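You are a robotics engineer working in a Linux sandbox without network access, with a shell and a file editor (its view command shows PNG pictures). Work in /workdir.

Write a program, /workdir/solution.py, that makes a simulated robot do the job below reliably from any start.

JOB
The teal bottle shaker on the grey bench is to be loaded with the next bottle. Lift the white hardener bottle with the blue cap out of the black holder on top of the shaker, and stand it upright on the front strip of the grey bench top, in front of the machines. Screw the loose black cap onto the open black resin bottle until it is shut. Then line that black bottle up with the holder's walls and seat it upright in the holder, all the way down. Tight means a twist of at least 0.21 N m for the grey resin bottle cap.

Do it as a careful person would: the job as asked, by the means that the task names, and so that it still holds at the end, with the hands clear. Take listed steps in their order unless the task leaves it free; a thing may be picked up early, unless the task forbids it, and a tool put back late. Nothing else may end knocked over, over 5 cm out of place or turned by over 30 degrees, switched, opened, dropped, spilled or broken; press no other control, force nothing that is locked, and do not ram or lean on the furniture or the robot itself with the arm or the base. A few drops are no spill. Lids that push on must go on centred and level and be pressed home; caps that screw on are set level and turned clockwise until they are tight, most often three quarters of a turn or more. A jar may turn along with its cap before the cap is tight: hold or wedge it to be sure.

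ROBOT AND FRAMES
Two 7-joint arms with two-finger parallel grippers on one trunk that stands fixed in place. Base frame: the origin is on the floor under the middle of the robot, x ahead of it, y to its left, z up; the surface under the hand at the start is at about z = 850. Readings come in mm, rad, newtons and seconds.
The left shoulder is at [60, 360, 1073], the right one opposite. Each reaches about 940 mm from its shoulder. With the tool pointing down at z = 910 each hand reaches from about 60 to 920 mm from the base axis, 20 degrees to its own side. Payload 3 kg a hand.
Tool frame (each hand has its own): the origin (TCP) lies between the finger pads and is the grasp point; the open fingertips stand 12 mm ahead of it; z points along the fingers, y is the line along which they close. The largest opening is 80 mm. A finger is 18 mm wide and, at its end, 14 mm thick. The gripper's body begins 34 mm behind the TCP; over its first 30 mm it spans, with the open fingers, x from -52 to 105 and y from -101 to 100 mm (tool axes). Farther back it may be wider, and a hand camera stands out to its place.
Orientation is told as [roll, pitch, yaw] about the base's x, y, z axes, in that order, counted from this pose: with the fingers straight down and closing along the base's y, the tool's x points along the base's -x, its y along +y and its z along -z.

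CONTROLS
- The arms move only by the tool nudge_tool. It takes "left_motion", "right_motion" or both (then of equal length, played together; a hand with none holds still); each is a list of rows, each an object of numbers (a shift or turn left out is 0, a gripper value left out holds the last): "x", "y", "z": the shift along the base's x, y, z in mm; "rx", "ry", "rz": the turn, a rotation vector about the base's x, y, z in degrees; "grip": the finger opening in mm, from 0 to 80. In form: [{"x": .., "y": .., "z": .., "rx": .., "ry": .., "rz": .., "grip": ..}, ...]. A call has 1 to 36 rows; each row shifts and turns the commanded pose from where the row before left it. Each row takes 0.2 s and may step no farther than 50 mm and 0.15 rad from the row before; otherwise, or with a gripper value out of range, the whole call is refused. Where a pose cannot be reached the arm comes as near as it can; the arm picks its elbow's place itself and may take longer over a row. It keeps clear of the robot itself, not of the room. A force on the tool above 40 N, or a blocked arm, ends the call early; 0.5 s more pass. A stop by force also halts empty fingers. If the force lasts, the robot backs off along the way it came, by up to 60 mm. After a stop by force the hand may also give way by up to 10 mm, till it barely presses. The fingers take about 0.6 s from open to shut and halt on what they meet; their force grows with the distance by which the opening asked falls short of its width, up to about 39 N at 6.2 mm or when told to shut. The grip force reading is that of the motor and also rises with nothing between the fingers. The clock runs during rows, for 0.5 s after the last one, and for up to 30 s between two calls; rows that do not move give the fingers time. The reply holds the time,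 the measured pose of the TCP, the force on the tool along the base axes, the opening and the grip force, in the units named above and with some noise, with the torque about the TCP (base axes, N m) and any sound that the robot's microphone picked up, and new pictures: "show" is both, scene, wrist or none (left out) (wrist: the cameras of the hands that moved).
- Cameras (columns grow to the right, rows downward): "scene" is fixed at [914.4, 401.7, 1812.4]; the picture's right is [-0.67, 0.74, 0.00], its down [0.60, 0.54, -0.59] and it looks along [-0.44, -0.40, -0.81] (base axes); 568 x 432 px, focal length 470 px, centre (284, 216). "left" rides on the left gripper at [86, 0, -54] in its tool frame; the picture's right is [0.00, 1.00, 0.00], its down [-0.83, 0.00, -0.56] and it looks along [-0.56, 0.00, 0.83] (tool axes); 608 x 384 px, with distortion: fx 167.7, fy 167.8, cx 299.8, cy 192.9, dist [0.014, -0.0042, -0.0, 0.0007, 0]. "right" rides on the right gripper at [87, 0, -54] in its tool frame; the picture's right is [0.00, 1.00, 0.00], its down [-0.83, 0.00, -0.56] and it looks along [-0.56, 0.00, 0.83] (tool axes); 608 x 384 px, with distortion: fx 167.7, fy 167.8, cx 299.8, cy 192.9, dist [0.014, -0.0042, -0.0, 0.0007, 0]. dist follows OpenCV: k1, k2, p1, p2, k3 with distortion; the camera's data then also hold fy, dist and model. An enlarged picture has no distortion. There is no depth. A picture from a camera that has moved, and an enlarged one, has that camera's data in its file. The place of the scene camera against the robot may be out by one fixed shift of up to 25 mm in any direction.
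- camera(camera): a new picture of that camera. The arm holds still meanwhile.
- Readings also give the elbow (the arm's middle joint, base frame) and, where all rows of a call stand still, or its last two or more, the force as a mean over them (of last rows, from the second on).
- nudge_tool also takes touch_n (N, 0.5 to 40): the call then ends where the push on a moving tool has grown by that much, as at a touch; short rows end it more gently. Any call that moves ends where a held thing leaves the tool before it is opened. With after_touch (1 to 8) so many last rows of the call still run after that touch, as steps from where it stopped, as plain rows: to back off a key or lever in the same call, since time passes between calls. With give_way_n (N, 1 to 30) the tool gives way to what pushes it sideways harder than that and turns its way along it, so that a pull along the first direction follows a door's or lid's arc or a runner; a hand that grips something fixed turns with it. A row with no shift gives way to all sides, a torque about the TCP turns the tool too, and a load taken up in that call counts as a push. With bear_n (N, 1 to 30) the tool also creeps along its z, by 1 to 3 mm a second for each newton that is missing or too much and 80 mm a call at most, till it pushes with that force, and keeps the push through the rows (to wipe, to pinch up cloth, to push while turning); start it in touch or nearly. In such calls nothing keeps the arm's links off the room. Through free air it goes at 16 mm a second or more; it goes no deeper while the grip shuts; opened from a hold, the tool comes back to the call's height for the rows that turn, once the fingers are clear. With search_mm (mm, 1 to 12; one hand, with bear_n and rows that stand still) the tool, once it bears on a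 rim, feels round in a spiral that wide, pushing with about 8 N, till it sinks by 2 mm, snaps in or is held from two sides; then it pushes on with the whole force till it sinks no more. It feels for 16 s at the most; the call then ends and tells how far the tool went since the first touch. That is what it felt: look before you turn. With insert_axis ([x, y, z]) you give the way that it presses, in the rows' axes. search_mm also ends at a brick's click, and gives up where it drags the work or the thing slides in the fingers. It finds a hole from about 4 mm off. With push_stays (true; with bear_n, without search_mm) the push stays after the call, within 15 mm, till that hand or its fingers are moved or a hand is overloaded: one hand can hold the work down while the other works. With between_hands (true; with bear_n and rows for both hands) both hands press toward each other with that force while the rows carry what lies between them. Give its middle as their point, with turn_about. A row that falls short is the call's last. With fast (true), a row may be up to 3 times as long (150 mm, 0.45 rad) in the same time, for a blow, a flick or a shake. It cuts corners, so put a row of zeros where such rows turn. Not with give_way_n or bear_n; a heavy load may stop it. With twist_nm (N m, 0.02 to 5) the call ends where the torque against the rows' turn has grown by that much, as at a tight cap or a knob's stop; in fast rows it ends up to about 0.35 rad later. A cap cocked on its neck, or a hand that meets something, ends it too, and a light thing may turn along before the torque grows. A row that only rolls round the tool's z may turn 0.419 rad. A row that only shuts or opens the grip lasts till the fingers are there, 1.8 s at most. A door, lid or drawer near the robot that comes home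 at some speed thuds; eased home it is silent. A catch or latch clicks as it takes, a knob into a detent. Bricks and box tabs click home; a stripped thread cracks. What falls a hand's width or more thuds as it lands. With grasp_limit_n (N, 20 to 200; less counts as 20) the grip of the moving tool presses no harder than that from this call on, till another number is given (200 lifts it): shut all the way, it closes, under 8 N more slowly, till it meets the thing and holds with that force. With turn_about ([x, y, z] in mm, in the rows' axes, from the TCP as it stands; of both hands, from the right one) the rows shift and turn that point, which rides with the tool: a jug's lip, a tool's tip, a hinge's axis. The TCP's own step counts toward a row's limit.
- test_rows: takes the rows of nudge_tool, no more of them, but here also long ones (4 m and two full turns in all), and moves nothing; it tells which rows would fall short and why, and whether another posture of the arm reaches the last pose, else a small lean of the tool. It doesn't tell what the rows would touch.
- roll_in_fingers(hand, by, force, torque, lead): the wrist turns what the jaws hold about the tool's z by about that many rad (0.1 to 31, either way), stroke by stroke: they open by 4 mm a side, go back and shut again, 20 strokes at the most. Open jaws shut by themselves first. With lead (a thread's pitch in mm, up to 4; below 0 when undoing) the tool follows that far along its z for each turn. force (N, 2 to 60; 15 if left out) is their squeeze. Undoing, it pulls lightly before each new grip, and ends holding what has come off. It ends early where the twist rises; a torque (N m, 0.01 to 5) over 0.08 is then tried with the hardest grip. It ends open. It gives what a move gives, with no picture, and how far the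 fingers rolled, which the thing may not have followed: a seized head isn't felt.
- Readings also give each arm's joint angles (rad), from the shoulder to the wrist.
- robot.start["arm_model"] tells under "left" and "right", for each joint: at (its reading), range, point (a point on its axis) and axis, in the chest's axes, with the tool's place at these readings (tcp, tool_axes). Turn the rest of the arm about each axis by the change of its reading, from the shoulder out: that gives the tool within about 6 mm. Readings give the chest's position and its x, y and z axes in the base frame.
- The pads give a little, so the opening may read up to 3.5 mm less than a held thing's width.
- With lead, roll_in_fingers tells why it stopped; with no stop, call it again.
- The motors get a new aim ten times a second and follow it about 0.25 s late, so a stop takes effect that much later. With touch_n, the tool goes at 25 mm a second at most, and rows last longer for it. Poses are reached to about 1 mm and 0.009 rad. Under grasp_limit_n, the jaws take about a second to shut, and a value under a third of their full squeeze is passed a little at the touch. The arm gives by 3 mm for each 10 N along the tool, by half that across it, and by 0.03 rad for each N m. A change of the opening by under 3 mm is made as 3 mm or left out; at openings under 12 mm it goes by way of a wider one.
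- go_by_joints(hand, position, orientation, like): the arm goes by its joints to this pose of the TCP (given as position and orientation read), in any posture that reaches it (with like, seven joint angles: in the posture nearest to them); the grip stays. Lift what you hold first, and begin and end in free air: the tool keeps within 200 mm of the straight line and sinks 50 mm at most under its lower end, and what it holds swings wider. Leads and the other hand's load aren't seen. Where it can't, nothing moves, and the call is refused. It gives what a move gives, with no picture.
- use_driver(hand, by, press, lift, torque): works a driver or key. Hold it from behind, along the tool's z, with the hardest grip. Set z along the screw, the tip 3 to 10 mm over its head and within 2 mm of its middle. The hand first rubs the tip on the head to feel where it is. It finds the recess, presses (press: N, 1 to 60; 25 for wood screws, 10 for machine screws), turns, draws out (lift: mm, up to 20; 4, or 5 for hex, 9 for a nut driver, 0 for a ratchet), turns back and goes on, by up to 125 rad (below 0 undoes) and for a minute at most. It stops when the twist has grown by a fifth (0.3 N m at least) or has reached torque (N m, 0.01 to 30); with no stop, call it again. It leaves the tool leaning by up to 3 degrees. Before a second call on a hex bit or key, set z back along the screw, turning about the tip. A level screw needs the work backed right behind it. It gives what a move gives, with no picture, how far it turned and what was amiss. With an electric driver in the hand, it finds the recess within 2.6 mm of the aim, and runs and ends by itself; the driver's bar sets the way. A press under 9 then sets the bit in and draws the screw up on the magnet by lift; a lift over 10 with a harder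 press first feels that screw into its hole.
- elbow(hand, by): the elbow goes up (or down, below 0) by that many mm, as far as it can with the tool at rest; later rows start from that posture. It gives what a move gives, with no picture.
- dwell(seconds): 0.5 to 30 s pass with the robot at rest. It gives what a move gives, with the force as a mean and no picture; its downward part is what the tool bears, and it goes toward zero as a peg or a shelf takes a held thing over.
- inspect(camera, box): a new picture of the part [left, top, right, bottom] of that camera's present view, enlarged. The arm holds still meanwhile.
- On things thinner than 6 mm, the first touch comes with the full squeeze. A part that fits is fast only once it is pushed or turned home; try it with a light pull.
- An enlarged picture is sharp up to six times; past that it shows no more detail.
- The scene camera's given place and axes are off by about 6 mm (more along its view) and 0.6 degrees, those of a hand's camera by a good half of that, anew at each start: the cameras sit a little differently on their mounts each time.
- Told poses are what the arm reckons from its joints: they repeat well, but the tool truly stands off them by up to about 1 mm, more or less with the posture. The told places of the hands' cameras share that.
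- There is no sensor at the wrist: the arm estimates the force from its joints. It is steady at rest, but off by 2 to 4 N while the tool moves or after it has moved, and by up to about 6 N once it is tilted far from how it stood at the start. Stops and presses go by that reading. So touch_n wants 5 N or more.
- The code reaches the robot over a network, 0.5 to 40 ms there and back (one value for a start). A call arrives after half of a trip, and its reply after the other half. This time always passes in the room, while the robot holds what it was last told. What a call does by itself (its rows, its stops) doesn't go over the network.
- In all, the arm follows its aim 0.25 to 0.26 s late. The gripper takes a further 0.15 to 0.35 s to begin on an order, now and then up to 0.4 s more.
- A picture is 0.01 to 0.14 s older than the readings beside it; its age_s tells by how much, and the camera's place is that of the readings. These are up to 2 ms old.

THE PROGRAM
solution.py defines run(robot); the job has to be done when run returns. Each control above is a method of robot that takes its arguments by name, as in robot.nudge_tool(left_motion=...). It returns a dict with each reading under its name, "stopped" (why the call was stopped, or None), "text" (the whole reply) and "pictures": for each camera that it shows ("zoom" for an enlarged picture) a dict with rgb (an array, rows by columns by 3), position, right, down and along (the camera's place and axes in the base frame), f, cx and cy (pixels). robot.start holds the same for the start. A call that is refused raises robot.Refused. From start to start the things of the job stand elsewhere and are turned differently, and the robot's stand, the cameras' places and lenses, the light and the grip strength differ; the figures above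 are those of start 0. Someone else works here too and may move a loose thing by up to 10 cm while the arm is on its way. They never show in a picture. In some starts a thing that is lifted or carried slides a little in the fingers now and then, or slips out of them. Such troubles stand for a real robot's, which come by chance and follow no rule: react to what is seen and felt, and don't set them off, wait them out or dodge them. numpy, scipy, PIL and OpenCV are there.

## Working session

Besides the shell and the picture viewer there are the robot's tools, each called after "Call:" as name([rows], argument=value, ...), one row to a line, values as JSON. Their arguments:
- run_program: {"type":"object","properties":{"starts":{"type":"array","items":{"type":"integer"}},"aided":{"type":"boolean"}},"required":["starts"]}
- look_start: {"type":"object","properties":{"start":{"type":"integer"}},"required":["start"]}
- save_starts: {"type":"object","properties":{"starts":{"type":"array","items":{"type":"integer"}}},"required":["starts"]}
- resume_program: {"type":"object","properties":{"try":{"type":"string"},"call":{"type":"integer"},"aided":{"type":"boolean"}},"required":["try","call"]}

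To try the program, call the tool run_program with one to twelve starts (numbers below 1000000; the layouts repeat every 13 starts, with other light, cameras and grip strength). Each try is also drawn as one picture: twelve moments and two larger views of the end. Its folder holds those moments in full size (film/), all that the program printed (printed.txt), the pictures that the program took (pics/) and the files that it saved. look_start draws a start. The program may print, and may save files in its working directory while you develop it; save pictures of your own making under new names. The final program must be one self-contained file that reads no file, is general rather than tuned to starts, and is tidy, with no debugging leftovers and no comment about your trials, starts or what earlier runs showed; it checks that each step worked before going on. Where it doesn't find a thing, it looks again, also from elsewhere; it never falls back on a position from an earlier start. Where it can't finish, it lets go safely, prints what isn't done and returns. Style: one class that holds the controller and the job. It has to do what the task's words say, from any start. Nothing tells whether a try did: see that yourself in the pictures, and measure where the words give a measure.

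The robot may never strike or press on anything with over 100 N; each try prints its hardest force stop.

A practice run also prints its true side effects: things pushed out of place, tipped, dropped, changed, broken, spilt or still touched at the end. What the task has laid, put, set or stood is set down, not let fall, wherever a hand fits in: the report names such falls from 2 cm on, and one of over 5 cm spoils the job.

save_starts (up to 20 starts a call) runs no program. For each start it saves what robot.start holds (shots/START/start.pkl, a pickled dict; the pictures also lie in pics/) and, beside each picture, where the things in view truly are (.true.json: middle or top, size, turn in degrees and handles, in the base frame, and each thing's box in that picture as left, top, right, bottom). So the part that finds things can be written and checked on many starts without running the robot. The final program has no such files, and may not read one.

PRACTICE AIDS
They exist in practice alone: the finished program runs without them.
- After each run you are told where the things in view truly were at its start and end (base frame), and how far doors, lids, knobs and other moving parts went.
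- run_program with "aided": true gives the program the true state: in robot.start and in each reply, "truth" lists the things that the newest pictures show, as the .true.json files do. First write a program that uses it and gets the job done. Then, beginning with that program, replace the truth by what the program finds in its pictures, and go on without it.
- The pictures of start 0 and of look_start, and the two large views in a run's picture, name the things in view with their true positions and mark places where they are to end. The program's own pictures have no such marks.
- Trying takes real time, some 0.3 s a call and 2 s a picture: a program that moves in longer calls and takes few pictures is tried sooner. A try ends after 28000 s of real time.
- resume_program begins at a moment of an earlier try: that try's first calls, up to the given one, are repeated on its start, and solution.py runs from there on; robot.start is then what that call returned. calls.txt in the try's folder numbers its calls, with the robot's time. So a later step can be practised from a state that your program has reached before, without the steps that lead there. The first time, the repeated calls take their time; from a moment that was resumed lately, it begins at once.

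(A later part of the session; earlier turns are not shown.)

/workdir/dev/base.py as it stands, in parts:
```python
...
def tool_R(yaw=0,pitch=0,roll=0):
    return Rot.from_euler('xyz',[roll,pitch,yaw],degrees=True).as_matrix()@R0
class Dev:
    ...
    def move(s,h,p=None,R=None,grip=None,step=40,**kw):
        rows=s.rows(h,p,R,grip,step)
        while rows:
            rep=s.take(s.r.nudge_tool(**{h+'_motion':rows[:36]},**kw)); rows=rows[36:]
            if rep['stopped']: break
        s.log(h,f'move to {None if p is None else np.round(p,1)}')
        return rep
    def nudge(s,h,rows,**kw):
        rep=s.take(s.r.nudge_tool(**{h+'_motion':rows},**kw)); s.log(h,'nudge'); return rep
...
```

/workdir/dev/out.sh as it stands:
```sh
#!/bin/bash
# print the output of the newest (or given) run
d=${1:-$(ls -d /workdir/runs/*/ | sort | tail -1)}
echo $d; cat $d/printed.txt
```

Call:
run_program(starts=[1], aided=true)

```text
start 1: the program ran to its end; ended at 48 s after 34 calls; force stops 0; side effects: sooty hot end tipped; epoxy b tipped; sooty hot end was pushed out of place; grey resin/cap is still touched; epoxy b was dropped, not set down; epoxy b/cap was dropped, not set down; picture: runs/003_start1/film.png
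truly, at the start (base frame, mm): hardener bottle middle [840.0, -190.0, 1020.0], turned 90.0 degrees; resin bench front edge top [610.0, 360.0, 850.0], turned -90.0 degrees; grey resin bottle middle [631.0, -104.0, 934.0], turned 169.0 degrees; hardener bottle cap middle [840.0, -190.0, 1087.0], turned 90.0 degrees; sooty hot end middle [620.0, 150.0, 873.0], turned -90.0 degrees; sooty hot end middle [620.0, 80.0, 873.0], turned -90.0 degrees; grey resin bottle cap middle [600.0, -250.0, 860.0], turned 90.0 degrees; bottle shaker mix button middle [745.0, -175.0, 898.0], slid to -0.0 (shut 0.0, open 3.0); ultrasonic cleaner lid middle [854.0, 130.0, 1005.0], turned to -0.0 degrees (shut 0.0, open 95.0); ultrasonic cleaner clean button middle [774.0, 155.0, 898.0], slid to -0.0 (shut 0.0, open 3.0); ultrasonic cleaner power switch middle [774.0, 200.0, 902.0], turned to -7.0 degrees (shut -7.0, open 7.0); bottle shaker power switch middle [745.0, -135.0, 902.0], turned to -7.0 degrees (shut -7.0, open 7.0); bottle shaker holder middle [840.0, -190.0, 960.0], slid to -0.0 (shut -8.0, open 8.0); stirring stick middle [746.0, -460.0, 920.0], turned 90.0 degrees; bottle shaker plug middle [790.0, -345.0, 882.0], turned 90.0 degrees; stirrer pot middle [730.0, -460.0, 890.0], turned 90.0 degrees
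truly, at the end (base frame, mm): hardener bottle middle [675.0, 13.0, 882.0], turned -93.0 degrees; resin bench front edge top [610.0, 360.0, 850.0], turned -90.0 degrees; grey resin bottle middle [630.0, -104.0, 934.0], turned 124.0 degrees; grey resin bottle cap middle [630.0, -104.0, 1013.0], turned -138.0 degrees; bottle shaker power switch middle [745.0, -135.0, 902.0], turned to -7.0 degrees (shut -7.0, open 7.0); bottle shaker mix button middle [745.0, -175.0, 898.0], slid to -0.0 (shut 0.0, open 3.0); hardener bottle cap middle [742.0, 10.0, 882.0], turned -93.0 degrees; bottle shaker holder middle [840.0, -190.0, 960.0], slid to -0.0 (shut -8.0, open 8.0); sooty hot end middle [572.0, 91.0, 857.0], turned -128.0 degrees; bottle shaker middle [840.0, -190.0, 892.0], turned -90.0 degrees; sooty hot end middle [620.0, 150.0, 873.0], turned -90.0 degrees; bottle shaker plug middle [790.0, -345.0, 882.0], turned 90.0 degrees; ultrasonic cleaner clean button middle [774.0, 155.0, 898.0], slid to -0.0 (shut 0.0, open 3.0); ultrasonic cleaner lid middle [854.0, 130.0, 1005.0], turned to -0.0 degrees (shut 0.0, open 95.0); resin bench fourth top drawer middle [728.0, -166.0, 700.0], slid to 0.0 (shut 0.0, open 360.0); ultrasonic cleaner power switch middle [774.0, 200.0, 902.0], turned to -7.0 degrees (shut -7.0, open 7.0)
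truly, parts that move: bottle shaker mix button slides from 0 (shut) to 3 (open) mm: -0 at the start, -0 to -0 on the way, -0 at the end; ultrasonic cleaner lid turns from 0 (shut) to 95 (open) degrees: -0 at the start, -0 to -0 on the way, -0 at the end; ultrasonic cleaner clean button slides from 0 (shut) to 3 (open) mm: -0 at the start, -0 to -0 on the way, -0 at the end; ultrasonic cleaner power switch turns from -7 (shut) to 7 (open) degrees: -7 at the start, -7 to -7 on the way, -7 at the end; bottle shaker power switch turns from -7 (shut) to 7 (open) degrees: -7 at the start, -7 to -7 on the way, -7 at the end; bottle shaker holder slides from -8 (shut) to 8 (open) mm: -0 at the start, -0 to -0 on the way, -0 at the end; vacuum pot power switch turns from -7 (shut) to 7 (open) degrees: -7 at the start, -7 to -7 on the way, -7 at the end; curing chamber door turns from 0 (shut) to 110 (open) degrees: 0 at the start, 0 to 0 on the way, 0 at the end
 168.0], 'yaw': 166.0, 'tilt': 0, 'foot_top_z': [850.0, 1018.0]}, {'name': 'grey resin bottle cap', 'centre': [632.0, -104.0, 1013.0], 'size': [40.0, 40.0, 20.0], 'yaw': -30.0, 'tilt': 0, 'foot_top_z': [1003.0, 1023.0]}] ["right joints allow a turn about the tool's z of: [1.047, -5.061]"]
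t=44.0 right nudge pos=[632.1, -103.2, 1018.4] ori=[0.0, -0.009, -1.045] F=[1.2, -1.0, 7.5] T=[-0.07, -0.02, 0.1] w=38.5 gf=21.4 stop=None
[{'name': 'grey resin bottle', 'centre': [632.0, -104.0, 934.0], 'size': [72.0, 72.0, 168.0], 'yaw': 165.0, 'tilt': 0, 'foot_top_z': [850.0, 1018.0]}, {'name': 'grey resin bottle cap', 'centre': [632.0, -104.0, 1013.0], 'size': [40.0, 40.0, 20.0], 'yaw': -60.0, 'tilt': 0, 'foot_top_z': [1003.0, 1023.0]}] ["right joints allow a turn about the tool's z of: [0.524, -5.585]"]
t=45.3 right nudge pos=[632.2, -103.2, 1018.1] ori=[0.007, -0.007, -1.567] F=[1.4, 0.1, 9.5] T=[-0.15, 0.13, 0.12] w=38.5 gf=20.8 stop=None
[{'name': 'grey resin bottle', 'centre': [632.0, -104.0, 934.0], 'size': [72.0, 72.0, 168.0], 'yaw': 165.0, 'tilt': 0, 'foot_top_z': [850.0, 1018.0]}, {'name': 'grey resin bottle cap', 'centre': [632.0, -104.0, 1013.0], 'size': [40.0, 40.0, 20.0], 'yaw': -90.0, 'tilt': 0, 'foot_top_z': [1003.0, 1023.0]}] ["right joints allow a turn about the tool's z of: [0.0, -6.109]"]
t=47.3 right nudge pos=[631.6, -103.1, 1023.3] ori=[-0.002, -0.007, -2.087] F=[-0.1, -0.5, -5.5] T=[0.04, 0.07, -0.01] w=39.0 gf=21.3 stop=None
[{'name': 'grey resin bottle', 'centre': [630.0, -105.0, 943.0], 'size': [72.0, 72.0, 168.0], 'yaw': 139.0, 'tilt': 0, 'foot_top_z': [859.0, 1027.0]}, {'name': 'grey resin bottle cap', 'centre': [630.0, -105.0, 1022.0], 'size': [40.0, 40.0, 20.0], 'yaw': -123.0, 'tilt': 0, 'foot_top_z': [1012.0, 1032.0]}] ["right joints allow a turn about the tool's z of: [0.175, -6.109]"]
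t=48.4 right nudge pos=[631.3, -102.5, 1014.3] ori=[-0.002, 0.0, -2.346] F=[-2.5, 0.8, 2.6] T=[-0.06, -0.13, 0.05] w=39.0 gf=21.7 stop=None
[{'name': 'grey resin bottle', 'centre': [630.0, -104.0, 934.0], 'size': [72.0, 72.0, 168.0], 'yaw': 124.0, 'tilt': 0, 'foot_top_z': [850.0, 1018.0]}, {'name': 'grey resin bottle cap', 'centre': [630.0, -104.0, 1013.0], 'size': [40.0, 40.0, 20.0], 'yaw': -138.0, 'tilt': 0, 'foot_top_z': [1003.0, 1023.0]}] ['right hand out of reach, approached as far as the arm can: row 3 (row 3: joint 7 at its end (1 is at the shoulder); short by 0.0 mm and 0.122 rad)', "right joints allow a turn about the tool's z of: [0.0, -5.76]"]
```

```bash
cd /workdir; dev/out.sh | cut -c1-330 | grep -v '^left_\|^chest' | head -60
```

```text
/workdir/runs/003_start1/
t=2.7 right move to [ 820. -190. 1157.] pos=[820.3, -190.7, 1157.9] ori=[-0.002, -0.436, -0.004] F=[-0.8, -0.4, -2.3] T=[-0.03, -0.16, 0.16] w=80.0 gf=0.1 stop=None
t=5.0 right move to [ 840. -190. 1088.] pos=[839.5, -189.3, 1086.9] ori=[-0.002, -0.435, 0.005] F=[-1.1, 0.2, -0.2] T=[-0.16, -0.15, 0.15] w=80.0 gf=0.1 stop=None
t=6.7 right nudge pos=[839.6, -189.5, 1086.7] ori=[-0.002, -0.435, 0.005] F=[-1.1, 0.0, -0.2] T=[-0.16, -0.14, 0.16] w=39.6 gf=20.9 stop=None
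t=7.8 right move to [ 840. -190. 1107.] pos=[839.9, -189.5, 1106.6] ori=[-0.002, -0.435, 0.005] F=[-1.5, 0.2, -3.3] T=[-0.09, -0.24, 0.05] w=39.6 gf=21.2 stop=None
time_s: 9.4
right_position: [840.1, -189.5, 1106.9]
right_orientation: [-0.002, -0.435, 0.005]
right_contact_force: [-1.6, 0.4, -3.1]
right_mean force: [-1.64, 0.37, -3.14]
right_wrist_torque: [-0.12, -0.24, 0.04]
right_grip_width: 39.6
right_grasp_force: 21.0
right_joint angles: [0.178, 0.579, 0.073, 1.288, -0.18, 0.859, 0.314]
right_elbow: [296.9, -311.0, 1292.0]
t=11.4 right move to [ 840. -190. 1172.] pos=[840.1, -190.4, 1172.9] ori=[0.0, -0.442, -0.003] F=[-0.2, 0.5, -2.9] T=[-0.11, -0.08, 0.07] w=39.6 gf=21.3 stop=None
t=13.0 right move to [ 670. -130. 1185.] pos=[670.0, -130.8, 1184.7] ori=[0.009, -0.436, -0.007] F=[-0.7, 0.2, -3.1] T=[0.03, -0.03, 0.31] w=39.6 gf=21.5 stop=None
t=15.8 right move to [ 610.  270. 1180.] pos=[648.5, 65.0, 1181.9] ori=[0.058, -0.428, 0.3] F=[10.0, -26.0, -4.3] T=[1.79, 0.61, 1.11] w=39.6 gf=20.9 stop=None
t=16.5 right move to [ 610.  270. 1010.] pos=[648.4, 65.1, 1181.9] ori=[0.056, -0.428, 0.3] F=[9.4, -25.5, -4.0] T=[1.76, 0.58, 1.11] w=39.6 gf=21.4 stop=None
t=17.7 right nudge pos=[648.5, 66.2, 1178.2] ori=[0.068, -0.424, 0.293] F=[-1.2, -1.7, -4.0] T=[0.06, -0.16, 0.28] w=39.6 gf=21.0 stop=stopped in row 3 (right hand): the force on the tool changed by as much as was asked (hand on the other arm); the commanded pose now lies on the row's line, as far along as the tool got
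t=19.2 right nudge pos=[648.1, 66.2, 1179.1] ori=[0.07, -0.426, 0.293] F=[-0.4, -1.3, -1.6] T=[0.07, -0.08, 0.23] w=79.6 gf=0.1 stop=None
t=20.1 right move to [ 610.  270. 1120.] pos=[650.5, 91.9, 1170.2] ori=[0.136, -0.414, 0.278] F=[10.6, -24.8, 4.0] T=[2.03, 1.05, 0.99] w=79.6 gf=0.1 stop=None
t=23.2 right move to [ 600. -250. 1120.] pos=[591.1, -237.6, 1117.4] ori=[-0.063, -0.012, 0.019] F=[-0.3, -0.8, 0.6] T=[0.0, -0.02, 0.09] w=79.6 gf=0.1 stop=None
t=26.9 right move to [ 600. -250. 1060.] pos=[599.3, -250.2, 1060.4] ori=[-0.002, 0.004, 1.569] F=[0.3, -0.2, 0.5] T=[0.01, 0.12, 0.04] w=79.6 gf=0.1 stop=None
t=28.4 right move to [ 600. -250.  900.] pos=[599.2, -250.8, 899.1] ori=[0.0, 0.004, 1.569] F=[0.0, -1.0, 0.1] T=[0.04, 0.16, 0.04] w=79.6 gf=0.1 stop=None
t=29.8 right move to [ 600. -250.  865.] pos=[600.1, -249.9, 865.4] ori=[0.0, 0.004, 1.569] F=[-0.7, -0.9, 0.5] T=[0.07, 0.05, -0.02] w=79.6 gf=0.1 stop=None
t=31.5 right nudge pos=[600.2, -250.2, 865.2] ori=[0.0, 0.004, 1.569] F=[-0.5, -0.8, 0.1] T=[0.04, 0.07, -0.02] w=38.5 gf=20.3 stop=None
t=33.0 right move to [ 600. -250. 1060.] pos=[599.6, -250.4, 1060.7] ori=[0.002, 0.003, 1.567] F=[1.3, -0.8, -1.9] T=[0.01, 0.2, 0.12] w=38.5 gf=20.9 stop=None
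t=34.4 right move to [ 631. -104. 1060.] pos=[631.6, -104.2, 1059.3] ori=[0.0, 0.005, 1.567] F=[-0.2, -0.9, -0.4] T=[0.06, 0.08, 0.07] w=38.5 gf=21.5 stop=None
t=35.2 right move to [ 631. -104. 1040.] pos=[631.3, -103.6, 1040.7] ori=[0.003, -0.005, 1.578] F=[-0.3, -0.4, 0.5] T=[-0.04, -0.01, 0.04] w=38.5 gf=21.3 stop=None
t=37.0 right nudge pos=[631.1, -103.2, 1033.3] ori=[0.003, -0.005, 1.578] F=[0.6, -0.5, 0.3] T=[-0.01, 0.05, 0.09] w=38.5 gf=20.1 stop=stopped in row 6 (right hand): the force on the tool changed by as much as was asked; the commanded pose now lies on the row's line, as far along as the tool got
time_s: 37.0
right_position: [631.1, -103.2, 1033.3]
right_orientation: [0.003, -0.005, 1.578]
right_contact_force: [0.6, -0.5, 0.3]
right_wrist_torque: [-0.01, 0.05, 0.09]
right_grip_width: 38.5
right_grasp_force: 20.1
right_joint angles: [-0.384, 0.407, 0.911, 1.803, -0.351, 1.107, -0.929]
right_elbow: [243.1, -363.9, 1343.0]
right joints allow a turn about the tool's z of: [3.142, -2.967]
stopped in row 6 (right hand): the force on the tool changed by as much as was asked; the commanded pose now lies on the row's line, as far along as the tool got
[{'name': 'grey resin bottle', 'centre': [631.0, -104.0, 934.0], 'size': [72.0, 72.0, 168.0], 'yaw': 169.0, 'tilt': 0, 'foot_top_z': [850.0, 1018.0]}, {'name': 'grey resin bottle cap', 'centre': [631.0, -103.0, 1028.0], 'size': [40.0, 40.0, 20.0], 'yaw': 90.0, 'tilt': 0, 'foot_top_z': [1018.0, 1038.0]}]
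t=38.4 right nudge pos=[631.9, -103.2, 1019.7] ori=[-0.002, -0.005, 1.047] F=[0.0, -0.1, 4.3] T=[-0.05, 0.15, 0.08] w=38.5 gf=21.0 stop=None
[{'name': 'grey resin bottle', 'centre': [632.0, -103.0, 934.0], 'size': [72.0, 72.0, 168.0], 'yaw': 167.0, 'tilt': 0, 'foot_top_z': [850.0, 1018.0]}, {'name': 'grey resin bottle cap', 'centre': [632.0, -103.0, 1015.0], 'size': [40.0, 40.0, 20.0], 'yaw': 60.0, 'tilt': 0, 'foot_top_z': [1004.0, 1025.0]}] ["right joints allow a tu
t=39.7 right nudge pos=[631.5, -103.2, 1019.5] ori=[-0.002, -0.011, 0.526] F=[1.0, -0.8, 9.6] T=[-0.19, 0.23, -0.05] w=38.5 gf=21.4 stop=None
[{'name': 'grey resin bottle', 'centre': [632.0, -103.0, 934.0], 'size': [72.0, 72.0, 168.0], 'yaw': 166.0, 'tilt': 0, 'foot_top_z': [850.0, 1018.0]}, {'name': 'grey resin bottle cap', 'centre': [632.0, -103.0, 1014.0], 'size': [40.0, 40.0, 20.0], 'yaw': 30.0, 'tilt': 0, 'foot_top_z': [1004.0, 1024.0]}] ["right joints allow a tu
t=41.0 right nudge pos=[631.8, -103.5, 1019.3] ori=[0.002, -0.009, 0.003] F=[0.9, -0.2, 7.9] T=[-0.03, -0.02, 0.06] w=38.5 gf=21.4 stop=None
[{'name': 'grey resin bottle', 'centre': [632.0, -104.0, 934.0], 'size': [72.0, 72.0, 168.0], 'yaw': 166.0, 'tilt': 0, 'foot_top_z': [850.0, 1018.0]}, {'name': 'grey resin bottle cap', 'centre': [632.0, -104.0, 1014.0], 'size': [40.0, 40.0, 20.0], 'yaw': 0.0, 'tilt': 0, 'foot_top_z': [1004.0, 1024.0]}] ["right joints allow a tur
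t=42.5 right nudge pos=[631.8, -103.4, 1019.0] ori=[0.0, -0.011, -0.52] F=[0.5, -0.8, 8.6] T=[-0.01, 0.11, 0.13] w=38.5 gf=21.0 stop=None
[{'name': 'grey resin bottle', 'centre': [632.0, -104.0, 934.0], 'size': [72.0, 72.0, 168.0], 'yaw': 166.0, 'tilt': 0, 'foot_top_z': [850.0, 1018.0]}, {'name': 'grey resin bottle cap', 'centre': [632.0, -104.0, 1013.0], 'size': [40.0, 40.0, 20.0], 'yaw': -30.0, 'tilt': 0, 'foot_top_z': [1003.0, 1023.0]}] ["right joints allow a t
t=44.0 right nudge pos=[632.1, -103.2, 1018.4] ori=[0.0, -0.009, -1.045] F=[1.2, -1.0, 7.5] T=[-0.07, -0.02, 0.1] w=38.5 gf=21.4 stop=None
[{'name': 'grey resin bottle', 'centre': [632.0, -104.0, 934.0], 'size': [72.0, 72.0, 168.0], 'yaw': 165.0, 'tilt': 0, 'foot_top_z': [850.0, 1018.0]}, {'name': 'grey resin bottle cap', 'centre': [632.0, -104.0, 1013.0], 'size': [40.0, 40.0, 20.0], 'yaw': -60.0, 'tilt': 0, 'foot_top_z': [1003.0, 1023.0]}] ["right joints allow a t
t=45.3 right nudge pos=[632.2, -103.2, 1018.1] ori=[0.007, -0.007, -1.567] F=[1.4, 0.1, 9.5] T=[-0.15, 0.13, 0.12] w=38.5 gf=20.8 stop=None
[{'name': 'grey resin bottle', 'centre': [632.0, -104.0, 934.0], 'size': [72.0, 72.0, 168.0], 'yaw': 165.0, 'tilt': 0, 'foot_top_z': [850.0, 1018.0]}, {'name': 'grey resin bottle cap', 'centre': [632.0, -104.0, 1013.0], 'size': [40.0, 40.0, 20.0], 'yaw': -90.0, 'tilt': 0, 'foot_top_z': [1003.0, 1023.0]}] ["right joints allow a t
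t=47.3 right nudge pos=[631.6, -103.1, 1023.3] ori=[-0.002, -0.007, -2.087] F=[-0.1, -0.5, -5.5] T=[0.04, 0.07, -0.01] w=39.0 gf=21.3 stop=None
[{'name': 'grey resin bottle', 'centre': [630.0, -105.0, 943.0], 'size': [72.0, 72.0, 168.0], 'yaw': 139.0, 'tilt': 0, 'foot_top_z': [859.0, 1027.0]}, {'name': 'grey resin bottle cap', 'centre': [630.0, -105.0, 1022.0], 'size': [40.0, 40.0, 20.0], 'yaw': -123.0, 'tilt': 0, 'foot_top_z': [1012.0, 1032.0]}] ["right joints allow a 
t=48.4 right nudge pos=[631.3, -102.5, 1014.3] ori=[-0.002, 0.0, -2.346] F=[-2.5, 0.8, 2.6] T=[-0.06, -0.13, 0.05] w=39.0 gf=21.7 stop=None
[{'name': 'grey resin bottle', 'centre': [630.0, -104.0, 934.0], 'size': [72.0, 72.0, 168.0], 'yaw': 124.0, 'tilt': 0, 'foot_top_z': [850.0, 1018.0]}, {'name': 'grey resin bottle cap', 'centre': [630.0, -104.0, 1013.0], 'size': [40.0, 40.0, 20.0], 'yaw': -138.0, 'tilt': 0, 'foot_top_z': [1003.0, 1023.0]}] ['right hand out of rea
```

View /workdir/runs/003_start1/film.png

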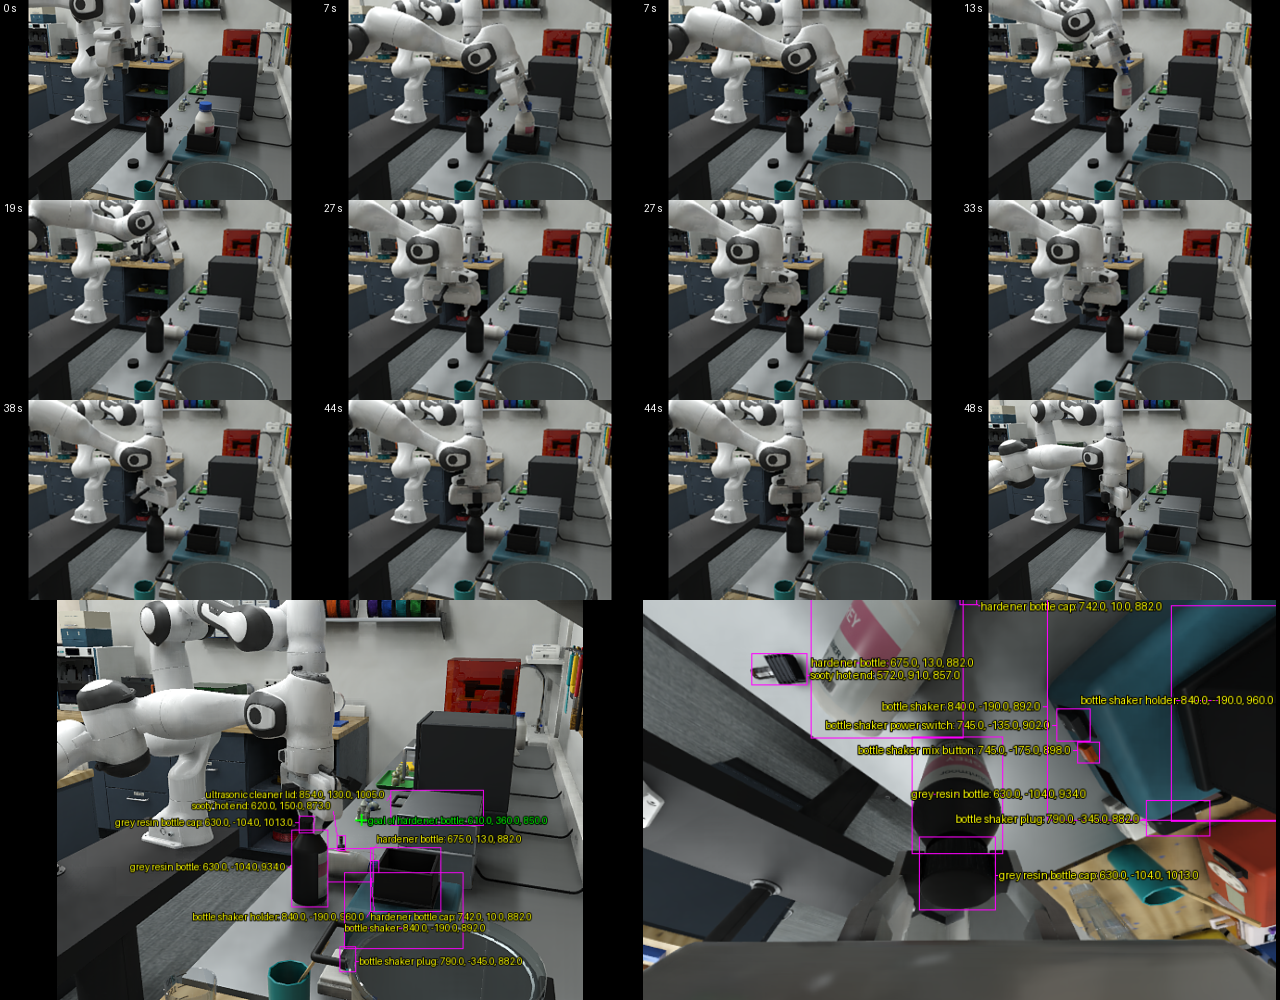

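```bash
cd /workdir; cat > dev/kin.py <<'E'
import sys; sys.path.insert(0,'/workdir/dev')
from base import *
from scipy.optimize import least_squares
st=pickle.load(open('/workdir/shots/0/start.pkl','rb'))
class Kin:
    def __init__(s,h,st=st):
        m=st['arm_model'][h]; s.m={k:np.array(v,float) for k,v in m.items()}; s.c=np.array(st['chest position'])
    def fk(s,q):
        m=s.m; R=np.eye(3); t=np.zeros(3); pts=[]; ax=[]
        for i in range(7):
            pts.append(R@m['point'][i]+t+s.c); ax.append(R@m['axis'][i])
            Ri=Rot.from_rotvec(m['axis'][i]/np.linalg.norm(m['axis'][i])*(q[i]-m['at'][i])).as_matrix()
            t=t+R@(m['point'][i]-Ri@m['point'][i]); R=R@Ri
        return R@m['tcp']+t+s.c, R@m['tool_axes'].T, np.array(pts), np.array(ax)
    def ik(s,p,R,q0,w=0.02):
        lo,hi=s.m['range'].T
        def f(q):
            P,Q,_,_=s.fk(q)
            return np.r_[(P-p)/100,Rot.from_matrix(Q@R.T).as_rotvec(),w*(q-q0)]
        r=least_squares(f,np.clip(q0,lo+.01,hi-.01),bounds=(lo,hi))
        return r.x,np.linalg.norm(r.fun[:6]),min((r.x-lo).min(),(hi-r.x).min())
if __name__=='__main__':
    np.set_printoptions(precision=2,suppress=True,linewidth=200)
    k=Kin('left'); rng=np.random.default_rng(0); lo,hi=k.m['range'].T
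    for yaw in (-15,-35,-55):
      for pitch in (-90,-75):
        R=tool_R(yaw,pitch)@np.diag([-1,-1,1]); out=[]
        for i in range(40):
            q,e,mg=k.ik(np.array([565,-100,915.]),R,rng.uniform(lo,hi),w=0.001)
            if e<0.01: out.append((mg,q))
        out.sort(key=lambda a:-a[0])
        print(yaw,pitch)
        for mg,q in out[:4]:
            _,_,pts,_=k.fk(q); print('  ',round(mg,2),q,'elbow',pts[3].round(),'wrist',pts[4].round())
E
python3 dev/kin.py
```

```text
-15 -90
   0.67 [-1.34 -0.94  2.15  2.01 -2.19  0.72  0.1 ] elbow [  64.   71. 1224.] wrist [ 363.  -55. 1002.]
   0.65 [-1.25 -1.07  2.04  1.98 -2.15  0.6   0.2 ] elbow [  38.   56. 1191.] wrist [ 361.  -63. 1001.]
   0.61 [ 1.63  0.77 -0.79  2.03 -2.26  0.86 -0.01] elbow [ 103.   95. 1259.] wrist [ 365.  -45. 1003.]
   0.57 [ 1.93  1.15 -1.16  1.97 -2.13  0.53  0.25] elbow [  26.   50. 1170.] wrist [ 359.  -68. 1000.]
-15 -75
   0.6 [ 1.61  0.72 -0.85  1.97 -2.26  0.5  -0.09] elbow [ 112.  109. 1275.] wrist [ 396.  -46. 1053.]
   0.6 [ 1.59  0.7  -0.82  1.97 -2.26  0.52 -0.11] elbow [ 116.  113. 1279.] wrist [ 396.  -44. 1053.]
   0.59 [ 1.46  0.62 -0.68  1.99 -2.27  0.6  -0.2 ] elbow [ 137.  131. 1293.] wrist [ 398.  -37. 1052.]
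   0.59 [ 1.46  0.62 -0.67  1.99 -2.27  0.6  -0.2 ] elbow [ 138.  131. 1293.] wrist [ 398.  -37. 1052.]
-35 -90
   0.18 [-1.16 -1.29  1.94  2.06 -2.68  0.74  0.88] elbow [   7.   43. 1131.] wrist [357. -37. 971.]
   0.15 [-1.26 -1.08  2.04  2.08 -2.71  0.84  0.67] elbow [  40.   56. 1190.] wrist [364. -26. 984.]
   0.12 [ 1.79  0.94 -1.01  2.1  -2.74  0.9   0.54] elbow [  66.   71. 1224.] wrist [370. -18. 991.]
   0.11 [-1.39 -0.89  2.17  2.1  -2.75  0.91  0.49] elbow [  76.   77. 1234.] wrist [372. -15. 993.]
-35 -75
-55 -90
   0.29 [-0.46  1.18  1.16  2.04  2.58  0.7  -0.67] elbow [ 367.  428. 1163.] wrist [491. 101. 984.]
   0.23 [-0.25  0.85  0.92  2.08  2.63  0.87 -0.36] elbow [ 338.  363. 1244.] wrist [472.  87. 997.]
   0.14 [ 0.14  0.61  0.53  2.12  2.72  1.02 -0.08] elbow [ 291.  286. 1291.] wrist [ 452.   74. 1003.]
   0.1 [0.34 0.56 0.33 2.13 2.76 1.06 0.01] elbow [ 271.  258. 1300.] wrist [ 445.   69. 1003.]
-55 -75
   0.1 [ 0.94  0.48 -0.25  2.07  2.76  0.76  0.33] elbow [ 204.  196. 1316.] wrist [ 439.   30. 1049.]
   0.09 [-2.01 -0.51  2.7   2.07  2.77  0.79  0.42] elbow [ 186.  176. 1312.] wrist [ 433.   26. 1046.]
   0.09 [ 0.03  0.61  0.69  2.02  2.77  0.6  -0.15] elbow [ 291.  301. 1296.] wrist [ 474.   53. 1053.]
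   0.08 [ 1.29  0.56 -0.6   2.08  2.78  0.82  0.5 ] elbow [ 168.  158. 1305.] wrist [ 427.   23. 1043.]
```

```bash
cd /workdir; cat >> dev/base.py <<'E'
def extra(r): return [l for l in r['text'].split('\n') if not l.startswith(('left_','right_','chest','time'))]
def tr(d,key='resin bottle'): return [(t['name'][-6:],t['centre'],t['yaw'],t['tilt']) for t in d.st['truth'] if key in t['name']]
E
cat > dev/e3.py <<'E'
def run(robot):
    d=Dev(robot); T=d.truth
    g=lambda n: np.array(T[n].get('centre',T[n].get('top')),float)
    B=g('grey resin bottle'); C=g('grey resin bottle cap')
    d.move('left',[330,520,1250])
    d.move('right',[C[0],C[1],1100],tool_R(90,0))
    d.move('right',[C[0],C[1],900],None)
    d.move('right',[C[0],C[1],865],None,step=10)
    d.nudge('right',[{'grip':0},{},{}])
    d.move('right',[C[0],C[1],1060],None)
    d.move('right',[B[0],B[1],1060],tool_R(150,0))
    d.move('right',[B[0],B[1],1040],tool_R(150,0),step=10)
    r=d.nudge('right',[{'z':-2}]*15,touch_n=5,show='wrist'); print(tr(d),extra(r))
    r=d.nudge('right',[{}]*4,bear_n=8,show='wrist'); print(tr(d),extra(r))
    for k in range(3):
        for i in range(4):
            r=d.nudge('right',[{'rz':-10}]*6+[{}]*2,bear_n=10 if k==0 else 28,twist_nm=0.6,show='wrist')
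            print(tr(d),extra(r))
        r=d.nudge('right',[{'grip':60},{}])
        d.move('right',None,tool_R(30,0)); d.move('right',None,tool_R(150,0))
        d.move('right',[B[0],B[1],1016],tool_R(150,0))
        r=d.nudge('right',[{'grip':0},{}])
E
cat dev/base.py dev/e3.py > solution.py
```

```text
(no output)
```

Call:
run_program(starts=[0], aided=true)

```text
start 0: the program ran to its end; ended at 83 s after 37 calls; force stops 0; side effects: none; picture: runs/004_start0/film.png
truly, at the start (base frame, mm): hardener bottle middle [789.0, -198.0, 1020.0], turned -97.0 degrees; resin bench front edge top [560.0, 360.0, 850.0], turned -90.0 degrees; grey resin bottle middle [589.0, -120.0, 934.0], turned 54.0 degrees; bottle shaker holder well top [790.0, -190.0, 946.0], turned -90.0 degrees; hardener bottle cap middle [789.0, -198.0, 1087.0], turned -97.0 degrees; sooty hot end middle [570.0, 80.0, 873.0], turned -90.0 degrees; sooty hot end middle [570.0, 150.0, 873.0], turned -90.0 degrees; grey resin bottle cap middle [550.0, -250.0, 860.0], turned 90.0 degrees; ultrasonic cleaner lid middle [804.0, 130.0, 1005.0], turned to -0.0 degrees (shut 0.0, open 95.0); stirring stick middle [696.0, -460.0, 920.0], turned 90.0 degrees; ultrasonic cleaner clean button middle [724.0, 155.0, 898.0], slid to -0.0 (shut 0.0, open 3.0); bottle shaker mix button middle [695.0, -175.0, 898.0], slid to -0.0 (shut 0.0, open 3.0); ultrasonic cleaner power switch middle [724.0, 200.0, 902.0], turned to -7.0 degrees (shut -7.0, open 7.0); mixing cup middle [570.0, -530.0, 893.0], turned -110.0 degrees; bottle shaker holder middle [790.0, -190.0, 960.0], slid to -0.0 (shut -8.0, open 8.0); bottle shaker plug middle [740.0, -345.0, 882.0], turned 90.0 degrees
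truly, at the end (base frame, mm): hardener bottle middle [789.0, -198.0, 1020.0], turned -97.0 degrees; resin bench front edge top [560.0, 360.0, 850.0], turned -90.0 degrees; grey resin bottle middle [628.0, -33.0, 885.0], turned -150.0 degrees; bottle shaker holder well top [790.0, -190.0, 946.0], turned -90.0 degrees; grey resin bottle cap middle [665.0, -101.0, 884.0], turned 29.0 degrees; bottle shaker power switch middle [695.0, -135.0, 902.0], turned to -7.0 degrees (shut -7.0, open 7.0); bottle shaker mix button middle [695.0, -175.0, 898.0], slid to -0.0 (shut 0.0, open 3.0); bottle shaker holder middle [790.0, -190.0, 960.0], slid to -0.0 (shut -8.0, open 8.0); hardener bottle cap middle [789.0, -198.0, 1087.0], turned -97.0 degrees; bottle shaker middle [790.0, -190.0, 892.0], turned -90.0 degrees; sooty hot end middle [570.0, 80.0, 873.0], turned -90.0 degrees; bottle shaker plug middle [740.0, -345.0, 882.0], turned 90.0 degrees; sooty hot end middle [570.0, 150.0, 873.0], turned -90.0 degrees; ultrasonic cleaner clean button middle [724.0, 155.0, 898.0], slid to -0.0 (shut 0.0, open 3.0); ultrasonic cleaner lid middle [804.0, 130.0, 1005.0], turned to -0.0 degrees (shut 0.0, open 95.0); resin bench fourth top drawer middle [678.0, -166.0, 700.0], slid to 0.0 (shut 0.0, open 360.0)
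truly, parts that move: ultrasonic cleaner lid turns from 0 (shut) to 95 (open) degrees: -0 at the start, -0 to -0 on the way, -0 at the end; ultrasonic cleaner clean button slides from 0 (shut) to 3 (open) mm: -0 at the start, -0 to -0 on the way, -0 at the end; bottle shaker mix button slides from 0 (shut) to 3 (open) mm: -0 at the start, -0 to -0 on the way, -0 at the end; ultrasonic cleaner power switch turns from -7 (shut) to 7 (open) degrees: -7 at the start, -7 to -7 on the way, -7 at the end; bottle shaker holder slides from -8 (shut) to 8 (open) mm: -0 at the start, -0 to -0 on the way, -0 at the end; bottle shaker power switch turns from -7 (shut) to 7 (open) degrees: -7 at the start, -7 to -7 on the way, -7 at the end; curing chamber door turns from 0 (shut) to 110 (open) degrees: 0 at the start, 0 to 0 on the way, 0 at the end; vacuum pot power switch turns from -7 (shut) to 7 (open) degrees: -7 at the start, -7 to -7 on the way, -7 at the end
pos=[589.3, -120.1, 998.0] ori=[-0.005, 0.003, 0.519] F=[0.2, 1.0, 0.5] T=[-0.12, 0.18, -0.07] w=60.4 gf=0.0 stop=None
t=59.1 right move to None pos=[589.2, -120.8, 997.3] ori=[-0.002, -0.004, 2.621] F=[0.8, -0.3, 0.2] T=[-0.08, -0.05, -0.06] w=60.4 gf=0.1 stop=None
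t=59.9 right move to [ 589. -120. 1016.] pos=[589.2, -119.6, 1016.3] ori=[0.0, 0.005, 2.619] F=[0.8, 0.5, -0.4] T=[0.02, 0.08, -0.05] w=60.4 gf=0.0 stop=None
t=61.6 right nudge pos=[589.3, -119.6, 1016.3] ori=[0.0, 0.005, 2.614] F=[0.9, 0.2, 0.0] T=[0.05, 0.03, -0.06] w=0.0 gf=30.2 stop=None
t=63.8 right nudge pos=[589.7, -119.1, 985.8] ori=[0.002, -0.009, 1.565] F=[-0.3, -4.0, 22.0] T=[0.35, 0.48, -0.01] w=0.0 gf=30.2 stop=None
[('bottle', [567.0, -83.0, 934.0], -113.0, 0), ('le cap', [567.0, -83.0, 1012.0], 81.0, 0)] ["right joints allow a turn about the tool's z of: [3.142, -2.618]"]
t=65.9 right nudge pos=[591.9, -119.7, 970.5] ori=[0.017, -0.03, 0.511] F=[0.8, -4.4, 25.6] T=[0.83, -0.2, -0.05] w=0.0 gf=30.4 stop=None
[('bottle', [591.0, -64.0, 938.0], -160.0, 15), ('le cap', [608.0, -74.0, 1013.0], 32.0, 15)] ["right joints allow a turn about the tool's z of: [2.269, -3.665]"]
t=68.1 right nudge pos=[588.8, -119.4, 932.5] ori=[-0.002, 0.007, -0.524] F=[0.5, 0.7, 1.1] T=[-0.11, 0.09, 0.04] w=0.0 gf=30.5 stop=None
[('bottle', [620.0, -57.0, 886.0], -163.0, 90), ('le cap', [644.0, -131.0, 886.0], 18.0, 90)] ["right joints allow a turn about the tool's z of: [1.222, -5.236]", 'heard: thud']
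t=70.2 right nudge pos=[589.1, -119.4, 884.8] ori=[-0.004, 0.003, -1.57] F=[0.9, 0.7, 0.8] T=[-0.04, 0.1, 0.06] w=0.0 gf=30.4 stop=None
[('bottle', [620.0, -57.0, 886.0], -163.0, 90), ('le cap', [644.0, -131.0, 886.0], 18.0, 90)] ["right joints allow a turn about the tool's z of: [0.175, -6.283]"]
t=71.8 right nudge pos=[589.0, -119.7, 885.0] ori=[-0.004, 0.003, -1.57] F=[0.5, 0.4, 0.8] T=[-0.04, 0.07, 0.04] w=60.2 gf=0.1 stop=None
t=75.7 right move to None pos=[588.6, -119.6, 884.6] ori=[0.004, 0.0, 0.525] F=[0.6, -0.9, -0.7] T=[-0.1, 0.17, 0.02] w=60.2 gf=0.1 stop=None
t=79.6 right move to None pos=[588.6, -119.4, 884.8] ori=[-0.005, -0.002, 2.62] F=[0.0, -0.8, 0.3] T=[0.01, 0.0, 0.01] w=60.2 gf=0.0 stop=None
t=81.0 right move to [ 589. -120. 1016.] pos=[588.7, -120.0, 1015.5] ori=[0.002, -0.001, 2.614] F=[0.9, -0.1, -0.2] T=[-0.03, 0.11, -0.03] w=60.2 gf=0.0 stop=None
t=82.7 right nudge pos=[588.9, -120.0, 1015.6] ori=[0.003, 0.002, 2.614] F=[0.7, -0.4, 0.1] T=[-0.02, 0.07, 0.01] w=0.0 gf=22.6 stop=None
```

```bash
cd /workdir; dev/out.sh | cut -c1-300 | sed 's/right joints allow a turn about the tool.s z of//'
```

```text
/workdir/runs/004_start0/
t=3.0 left move to [ 330  520 1250] pos=[329.2, 520.9, 1249.7] ori=[-0.006, -0.002, -0.002] F=[-1.1, -0.1, 1.0] T=[0.3, -0.06, 0.05] w=80.1 gf=0.0 stop=None
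t=6.1 right move to [ 550. -250. 1100.] pos=[549.3, -249.0, 1099.7] ori=[0.0, 0.003, 1.576] F=[-0.7, -0.6, 0.8] T=[-0.09, 0.01, 0.01] w=80.1 gf=0.0 stop=None
t=7.6 right move to [ 550. -250.  900.] pos=[550.0, -250.2, 900.7] ori=[-0.002, 0.002, 1.572] F=[0.2, -0.2, 1.9] T=[0.03, 0.06, 0.0] w=80.1 gf=0.0 stop=None
t=9.0 right move to [ 550. -250.  865.] pos=[550.3, -250.2, 864.6] ori=[0.0, 0.004, 1.572] F=[0.9, -0.9, 1.5] T=[0.17, 0.17, -0.04] w=80.1 gf=0.0 stop=None
t=10.7 right nudge pos=[550.0, -250.5, 864.7] ori=[0.0, 0.004, 1.572] F=[0.4, -0.8, 1.4] T=[0.14, 0.11, -0.03] w=38.9 gf=39.1 stop=None
t=12.3 right move to [ 550. -250. 1060.] pos=[550.0, -250.5, 1060.8] ori=[0.0, 0.002, 1.572] F=[0.8, 0.1, 0.2] T=[-0.04, 0.08, -0.01] w=38.8 gf=39.1 stop=None
t=14.6 right move to [ 589. -120. 1060.] pos=[588.4, -119.5, 1059.5] ori=[-0.004, 0.002, 2.615] F=[0.0, -0.1, -0.6] T=[-0.11, -0.04, 0.04] w=38.8 gf=38.9 stop=None
t=15.5 right move to [ 589. -120. 1040.] pos=[589.2, -120.1, 1039.7] ori=[0.005, 0.0, 2.622] F=[1.1, 0.5, 0.2] T=[-0.12, 0.08, 0.15] w=38.8 gf=39.2 stop=None
t=18.5 right nudge pos=[589.7, -119.9, 1020.5] ori=[0.003, 0.0, 2.622] F=[-0.4, -2.1, 1.1] T=[0.18, 0.03, 0.08] w=38.4 gf=39.3 stop=stopped in row 12 (right hand): the force on the tool changed by as much as was asked; the commanded pose now lies on the row's line, as far along as the tool got
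[('bottle', [588.0, -121.0, 935.0], 53.0, 2), ('le cap', [589.0, -120.0, 1015.0], 150.0, 2)] [": [4.189, -1.396]", "stopped in row 12 (right hand): the force on the tool changed by as much as was asked; the commanded pose now lies on the row's line, as 
t=19.8 right nudge pos=[589.9, -120.2, 1020.4] ori=[0.005, 0.0, 2.62] F=[-1.3, -2.9, 7.3] T=[0.16, 0.04, 0.08] w=38.4 gf=39.1 stop=None
[('bottle', [588.0, -122.0, 935.0], 53.0, 2), ('le cap', [589.0, -120.0, 1015.0], 150.0, 2)] [": [4.189, -1.396]"]
t=22.0 right nudge pos=[589.2, -118.5, 1019.1] ori=[-0.003, -0.007, 1.576] F=[-0.3, 0.1, 7.7] T=[0.01, 0.16, 0.02] w=38.4 gf=39.1 stop=None
[('bottle', [589.0, -118.0, 934.0], 35.0, 0), ('le cap', [589.0, -118.0, 1014.0], 90.0, 0)] [": [3.142, -2.443]"]
t=24.1 right nudge pos=[590.3, -119.1, 1018.6] ori=[0.0, -0.009, 0.531] F=[0.6, 2.9, 9.2] T=[-0.2, 0.17, -0.05] w=38.2 gf=39.0 stop=None
[('bottle', [591.0, -118.0, 934.0], 29.0, 0), ('le cap', [590.0, -119.0, 1014.0], 30.0, 1)] [": [2.094, -3.491]"]
t=26.3 right nudge pos=[590.2, -119.7, 1017.8] ori=[0.005, -0.009, -0.518] F=[1.9, 0.2, 9.1] T=[-0.05, 0.26, -0.07] w=38.4 gf=39.0 stop=None
[('bottle', [591.0, -119.0, 934.0], 26.0, 0), ('le cap', [590.0, -119.0, 1013.0], -30.0, 1)] [": [1.047, -4.538]"]
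t=28.4 right nudge pos=[590.4, -120.1, 1017.0] ori=[0.005, -0.005, -1.571] F=[0.4, -0.4, 10.2] T=[-0.09, -0.05, -0.01] w=38.4 gf=38.3 stop=None
[('bottle', [590.0, -120.0, 934.0], 23.0, 0), ('le cap', [590.0, -120.0, 1012.0], -90.0, 0)] [": [0.0, -5.585]"]
t=30.2 right nudge pos=[590.5, -120.3, 1016.9] ori=[0.003, -0.005, -1.573] F=[-0.7, 0.6, 0.9] T=[-0.12, -0.12, -0.05] w=60.4 gf=0.1 stop=None
t=34.1 right move to None pos=[588.8, -120.0, 1011.8] ori=[0.0, 0.002, 0.531] F=[0.3, -0.8, -1.0] T=[0.11, 0.13, 0.01] w=60.4 gf=0.0 stop=None
t=38.1 right move to None pos=[589.1, -119.7, 1012.2] ori=[0.001, -0.002, 2.616] F=[0.3, 1.0, 0.9] T=[-0.15, 0.07, 0.01] w=60.4 gf=0.0 stop=None
t=38.8 right move to [ 589. -120. 1016.] pos=[589.3, -120.2, 1015.7] ori=[0.002, -0.002, 2.612] F=[0.0, 0.5, -0.5] T=[-0.14, -0.04, -0.06] w=60.4 gf=0.1 stop=None
t=40.8 right nudge pos=[589.3, -120.3, 1015.6] ori=[0.002, -0.002, 2.615] F=[-0.1, 0.6, -0.4] T=[-0.13, -0.04, -0.02] w=39.3 gf=39.3 stop=None
t=43.0 right nudge pos=[590.9, -120.2, 1014.8] ori=[-0.007, -0.002, 1.578] F=[1.5, -3.9, 26.4] T=[-0.1, 0.52, 0.06] w=39.3 gf=38.7 stop=None
[('bottle', [591.0, -122.0, 934.0], 13.0, 0), ('le cap', [591.0, -122.0, 1012.0], -150.0, 0)] [": [3.142, -2.618]"]
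t=45.1 right nudge pos=[591.0, -119.2, 1014.3] ori=[-0.005, -0.014, 0.529] F=[0.8, -1.1, 27.1] T=[-0.26, 0.27, 0.14] w=39.4 gf=39.0 stop=None
[('bottle', [589.0, -120.0, 934.0], -45.0, 0), ('le cap', [589.0, -120.0, 1012.0], 151.0, 0)] [": [2.094, -3.665]"]
t=47.3 right nudge pos=[590.9, -118.7, 1013.8] ori=[0.007, -0.014, -0.522] F=[-2.4, -1.5, 28.4] T=[-0.09, 0.04, 0.07] w=39.4 gf=38.8 stop=None
[('bottle', [589.0, -118.0, 934.0], -104.0, 0), ('le cap', [589.0, -118.0, 1012.0], 91.0, 0)] [": [1.047, -4.712]"]
t=49.4 right nudge pos=[591.3, -119.3, 1013.4] ori=[0.009, 0.0, -1.567] F=[0.7, -2.2, 29.0] T=[-0.29, 0.37, 0.19] w=39.3 gf=38.7 stop=None
[('bottle', [591.0, -117.0, 934.0], -162.0, 0), ('le cap', [591.0, -117.0, 1012.0], 31.0, 0)] [": [0.0, -5.76]"]
t=51.3 right nudge pos=[591.4, -119.3, 1013.7] ori=[0.007, -0.002, -1.567] F=[1.5, -0.4, 1.3] T=[-0.11, 0.16, 0.02] w=60.2 gf=0.1 stop=None
t=55.2 right move to None pos=[589.3, -120.1, 998.0] ori=[-0.005, 0.003, 0.519] F=[0.2, 1.0, 0.5] T=[-0.12, 0.18, -0.07] w=60.4 gf=0.0 stop=None
t=59.1 right move to None pos=[589.2, -120.8, 997.3] ori=[-0.002, -0.004, 2.621] F=[0.8, -0.3, 0.2] T=[-0.08, -0.05, -0.06] w=60.4 gf=0.1 stop=None
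t=59.9 right move to [ 589. -120. 1016.] pos=[589.2, -119.6, 1016.3] ori=[0.0, 0.005, 2.619] F=[0.8, 0.5, -0.4] T=[0.02, 0.08, -0.05] w=60.4 gf=0.0 stop=None
t=61.6 right nudge pos=[589.3, -119.6, 1016.3] ori=[0.0, 0.005, 2.614] F=[0.9, 0.2, 0.0] T=[0.05, 0.03, -0.06] w=0.0 gf=30.2 stop=None
t=63.8 right nudge pos=[589.7, -119.1, 985.8] ori=[0.002, -0.009, 1.565] F=[-0.3, -4.0, 22.0] T=[0.35, 0.48, -0.01] w=0.0 gf=30.2 stop=None
[('bottle', [567.0, -83.0, 934.0], -113.0, 0), ('le cap', [567.0, -83.0, 1012.0], 81.0, 0)] [": [3.142, -2.618]"]
t=65.9 right nudge pos=[591.9, -119.7, 970.5] ori=[0.017, -0.03, 0.511] F=[0.8, -4.4, 25.6] T=[0.83, -0.2, -0.05] w=0.0 gf=30.4 stop=None
[('bottle', [591.0, -64.0, 938.0], -160.0, 15), ('le cap', [608.0, -74.0, 1013.0], 32.0, 15)] [": [2.269, -3.665]"]
t=68.1 right nudge pos=[588.8, -119.4, 932.5] ori=[-0.002, 0.007, -0.524] F=[0.5, 0.7, 1.1] T=[-0.11, 0.09, 0.04] w=0.0 gf=30.5 stop=None
[('bottle', [620.0, -57.0, 886.0], -163.0, 90), ('le cap', [644.0, -131.0, 886.0], 18.0, 90)] [": [1.222, -5.236]", 'heard: thud']
t=70.2 right nudge pos=[589.1, -119.4, 884.8] ori=[-0.004, 0.003, -1.57] F=[0.9, 0.7, 0.8] T=[-0.04, 0.1, 0.06] w=0.0 gf=30.4 stop=None
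[('bottle', [620.0, -57.0, 886.0], -163.0, 90), ('le cap', [644.0, -131.0, 886.0], 18.0, 90)] [": [0.175, -6.283]"]
t=71.8 right nudge pos=[589.0, -119.7, 885.0] ori=[-0.004, 0.003, -1.57] F=[0.5, 0.4, 0.8] T=[-0.04, 0.07, 0.04] w=60.2 gf=0.1 stop=None
t=75.7 right move to None pos=[588.6, -119.6, 884.6] ori=[0.004, 0.0, 0.525] F=[0.6, -0.9, -0.7] T=[-0.1, 0.17, 0.02] w=60.2 gf=0.1 stop=None
t=79.6 right move to None pos=[588.6, -119.4, 884.8] ori=[-0.005, -0.002, 2.62] F=[0.0, -0.8, 0.3] T=[0.01, 0.0, 0.01] w=60.2 gf=0.0 stop=None
t=81.0 right move to [ 589. -120. 1016.] pos=[588.7, -120.0, 1015.5] ori=[0.002, -0.001, 2.614] F=[0.9, -0.1, -0.2] T=[-0.03, 0.11, -0.03] w=60.2 gf=0.0 stop=None
t=82.7 right nudge pos=[588.9, -120.0, 1015.6] ori=[0.003, 0.002, 2.614] F=[0.7, -0.4, 0.1] T=[-0.02, 0.07, 0.01] w=0.0 gf=22.6 stop=None
```

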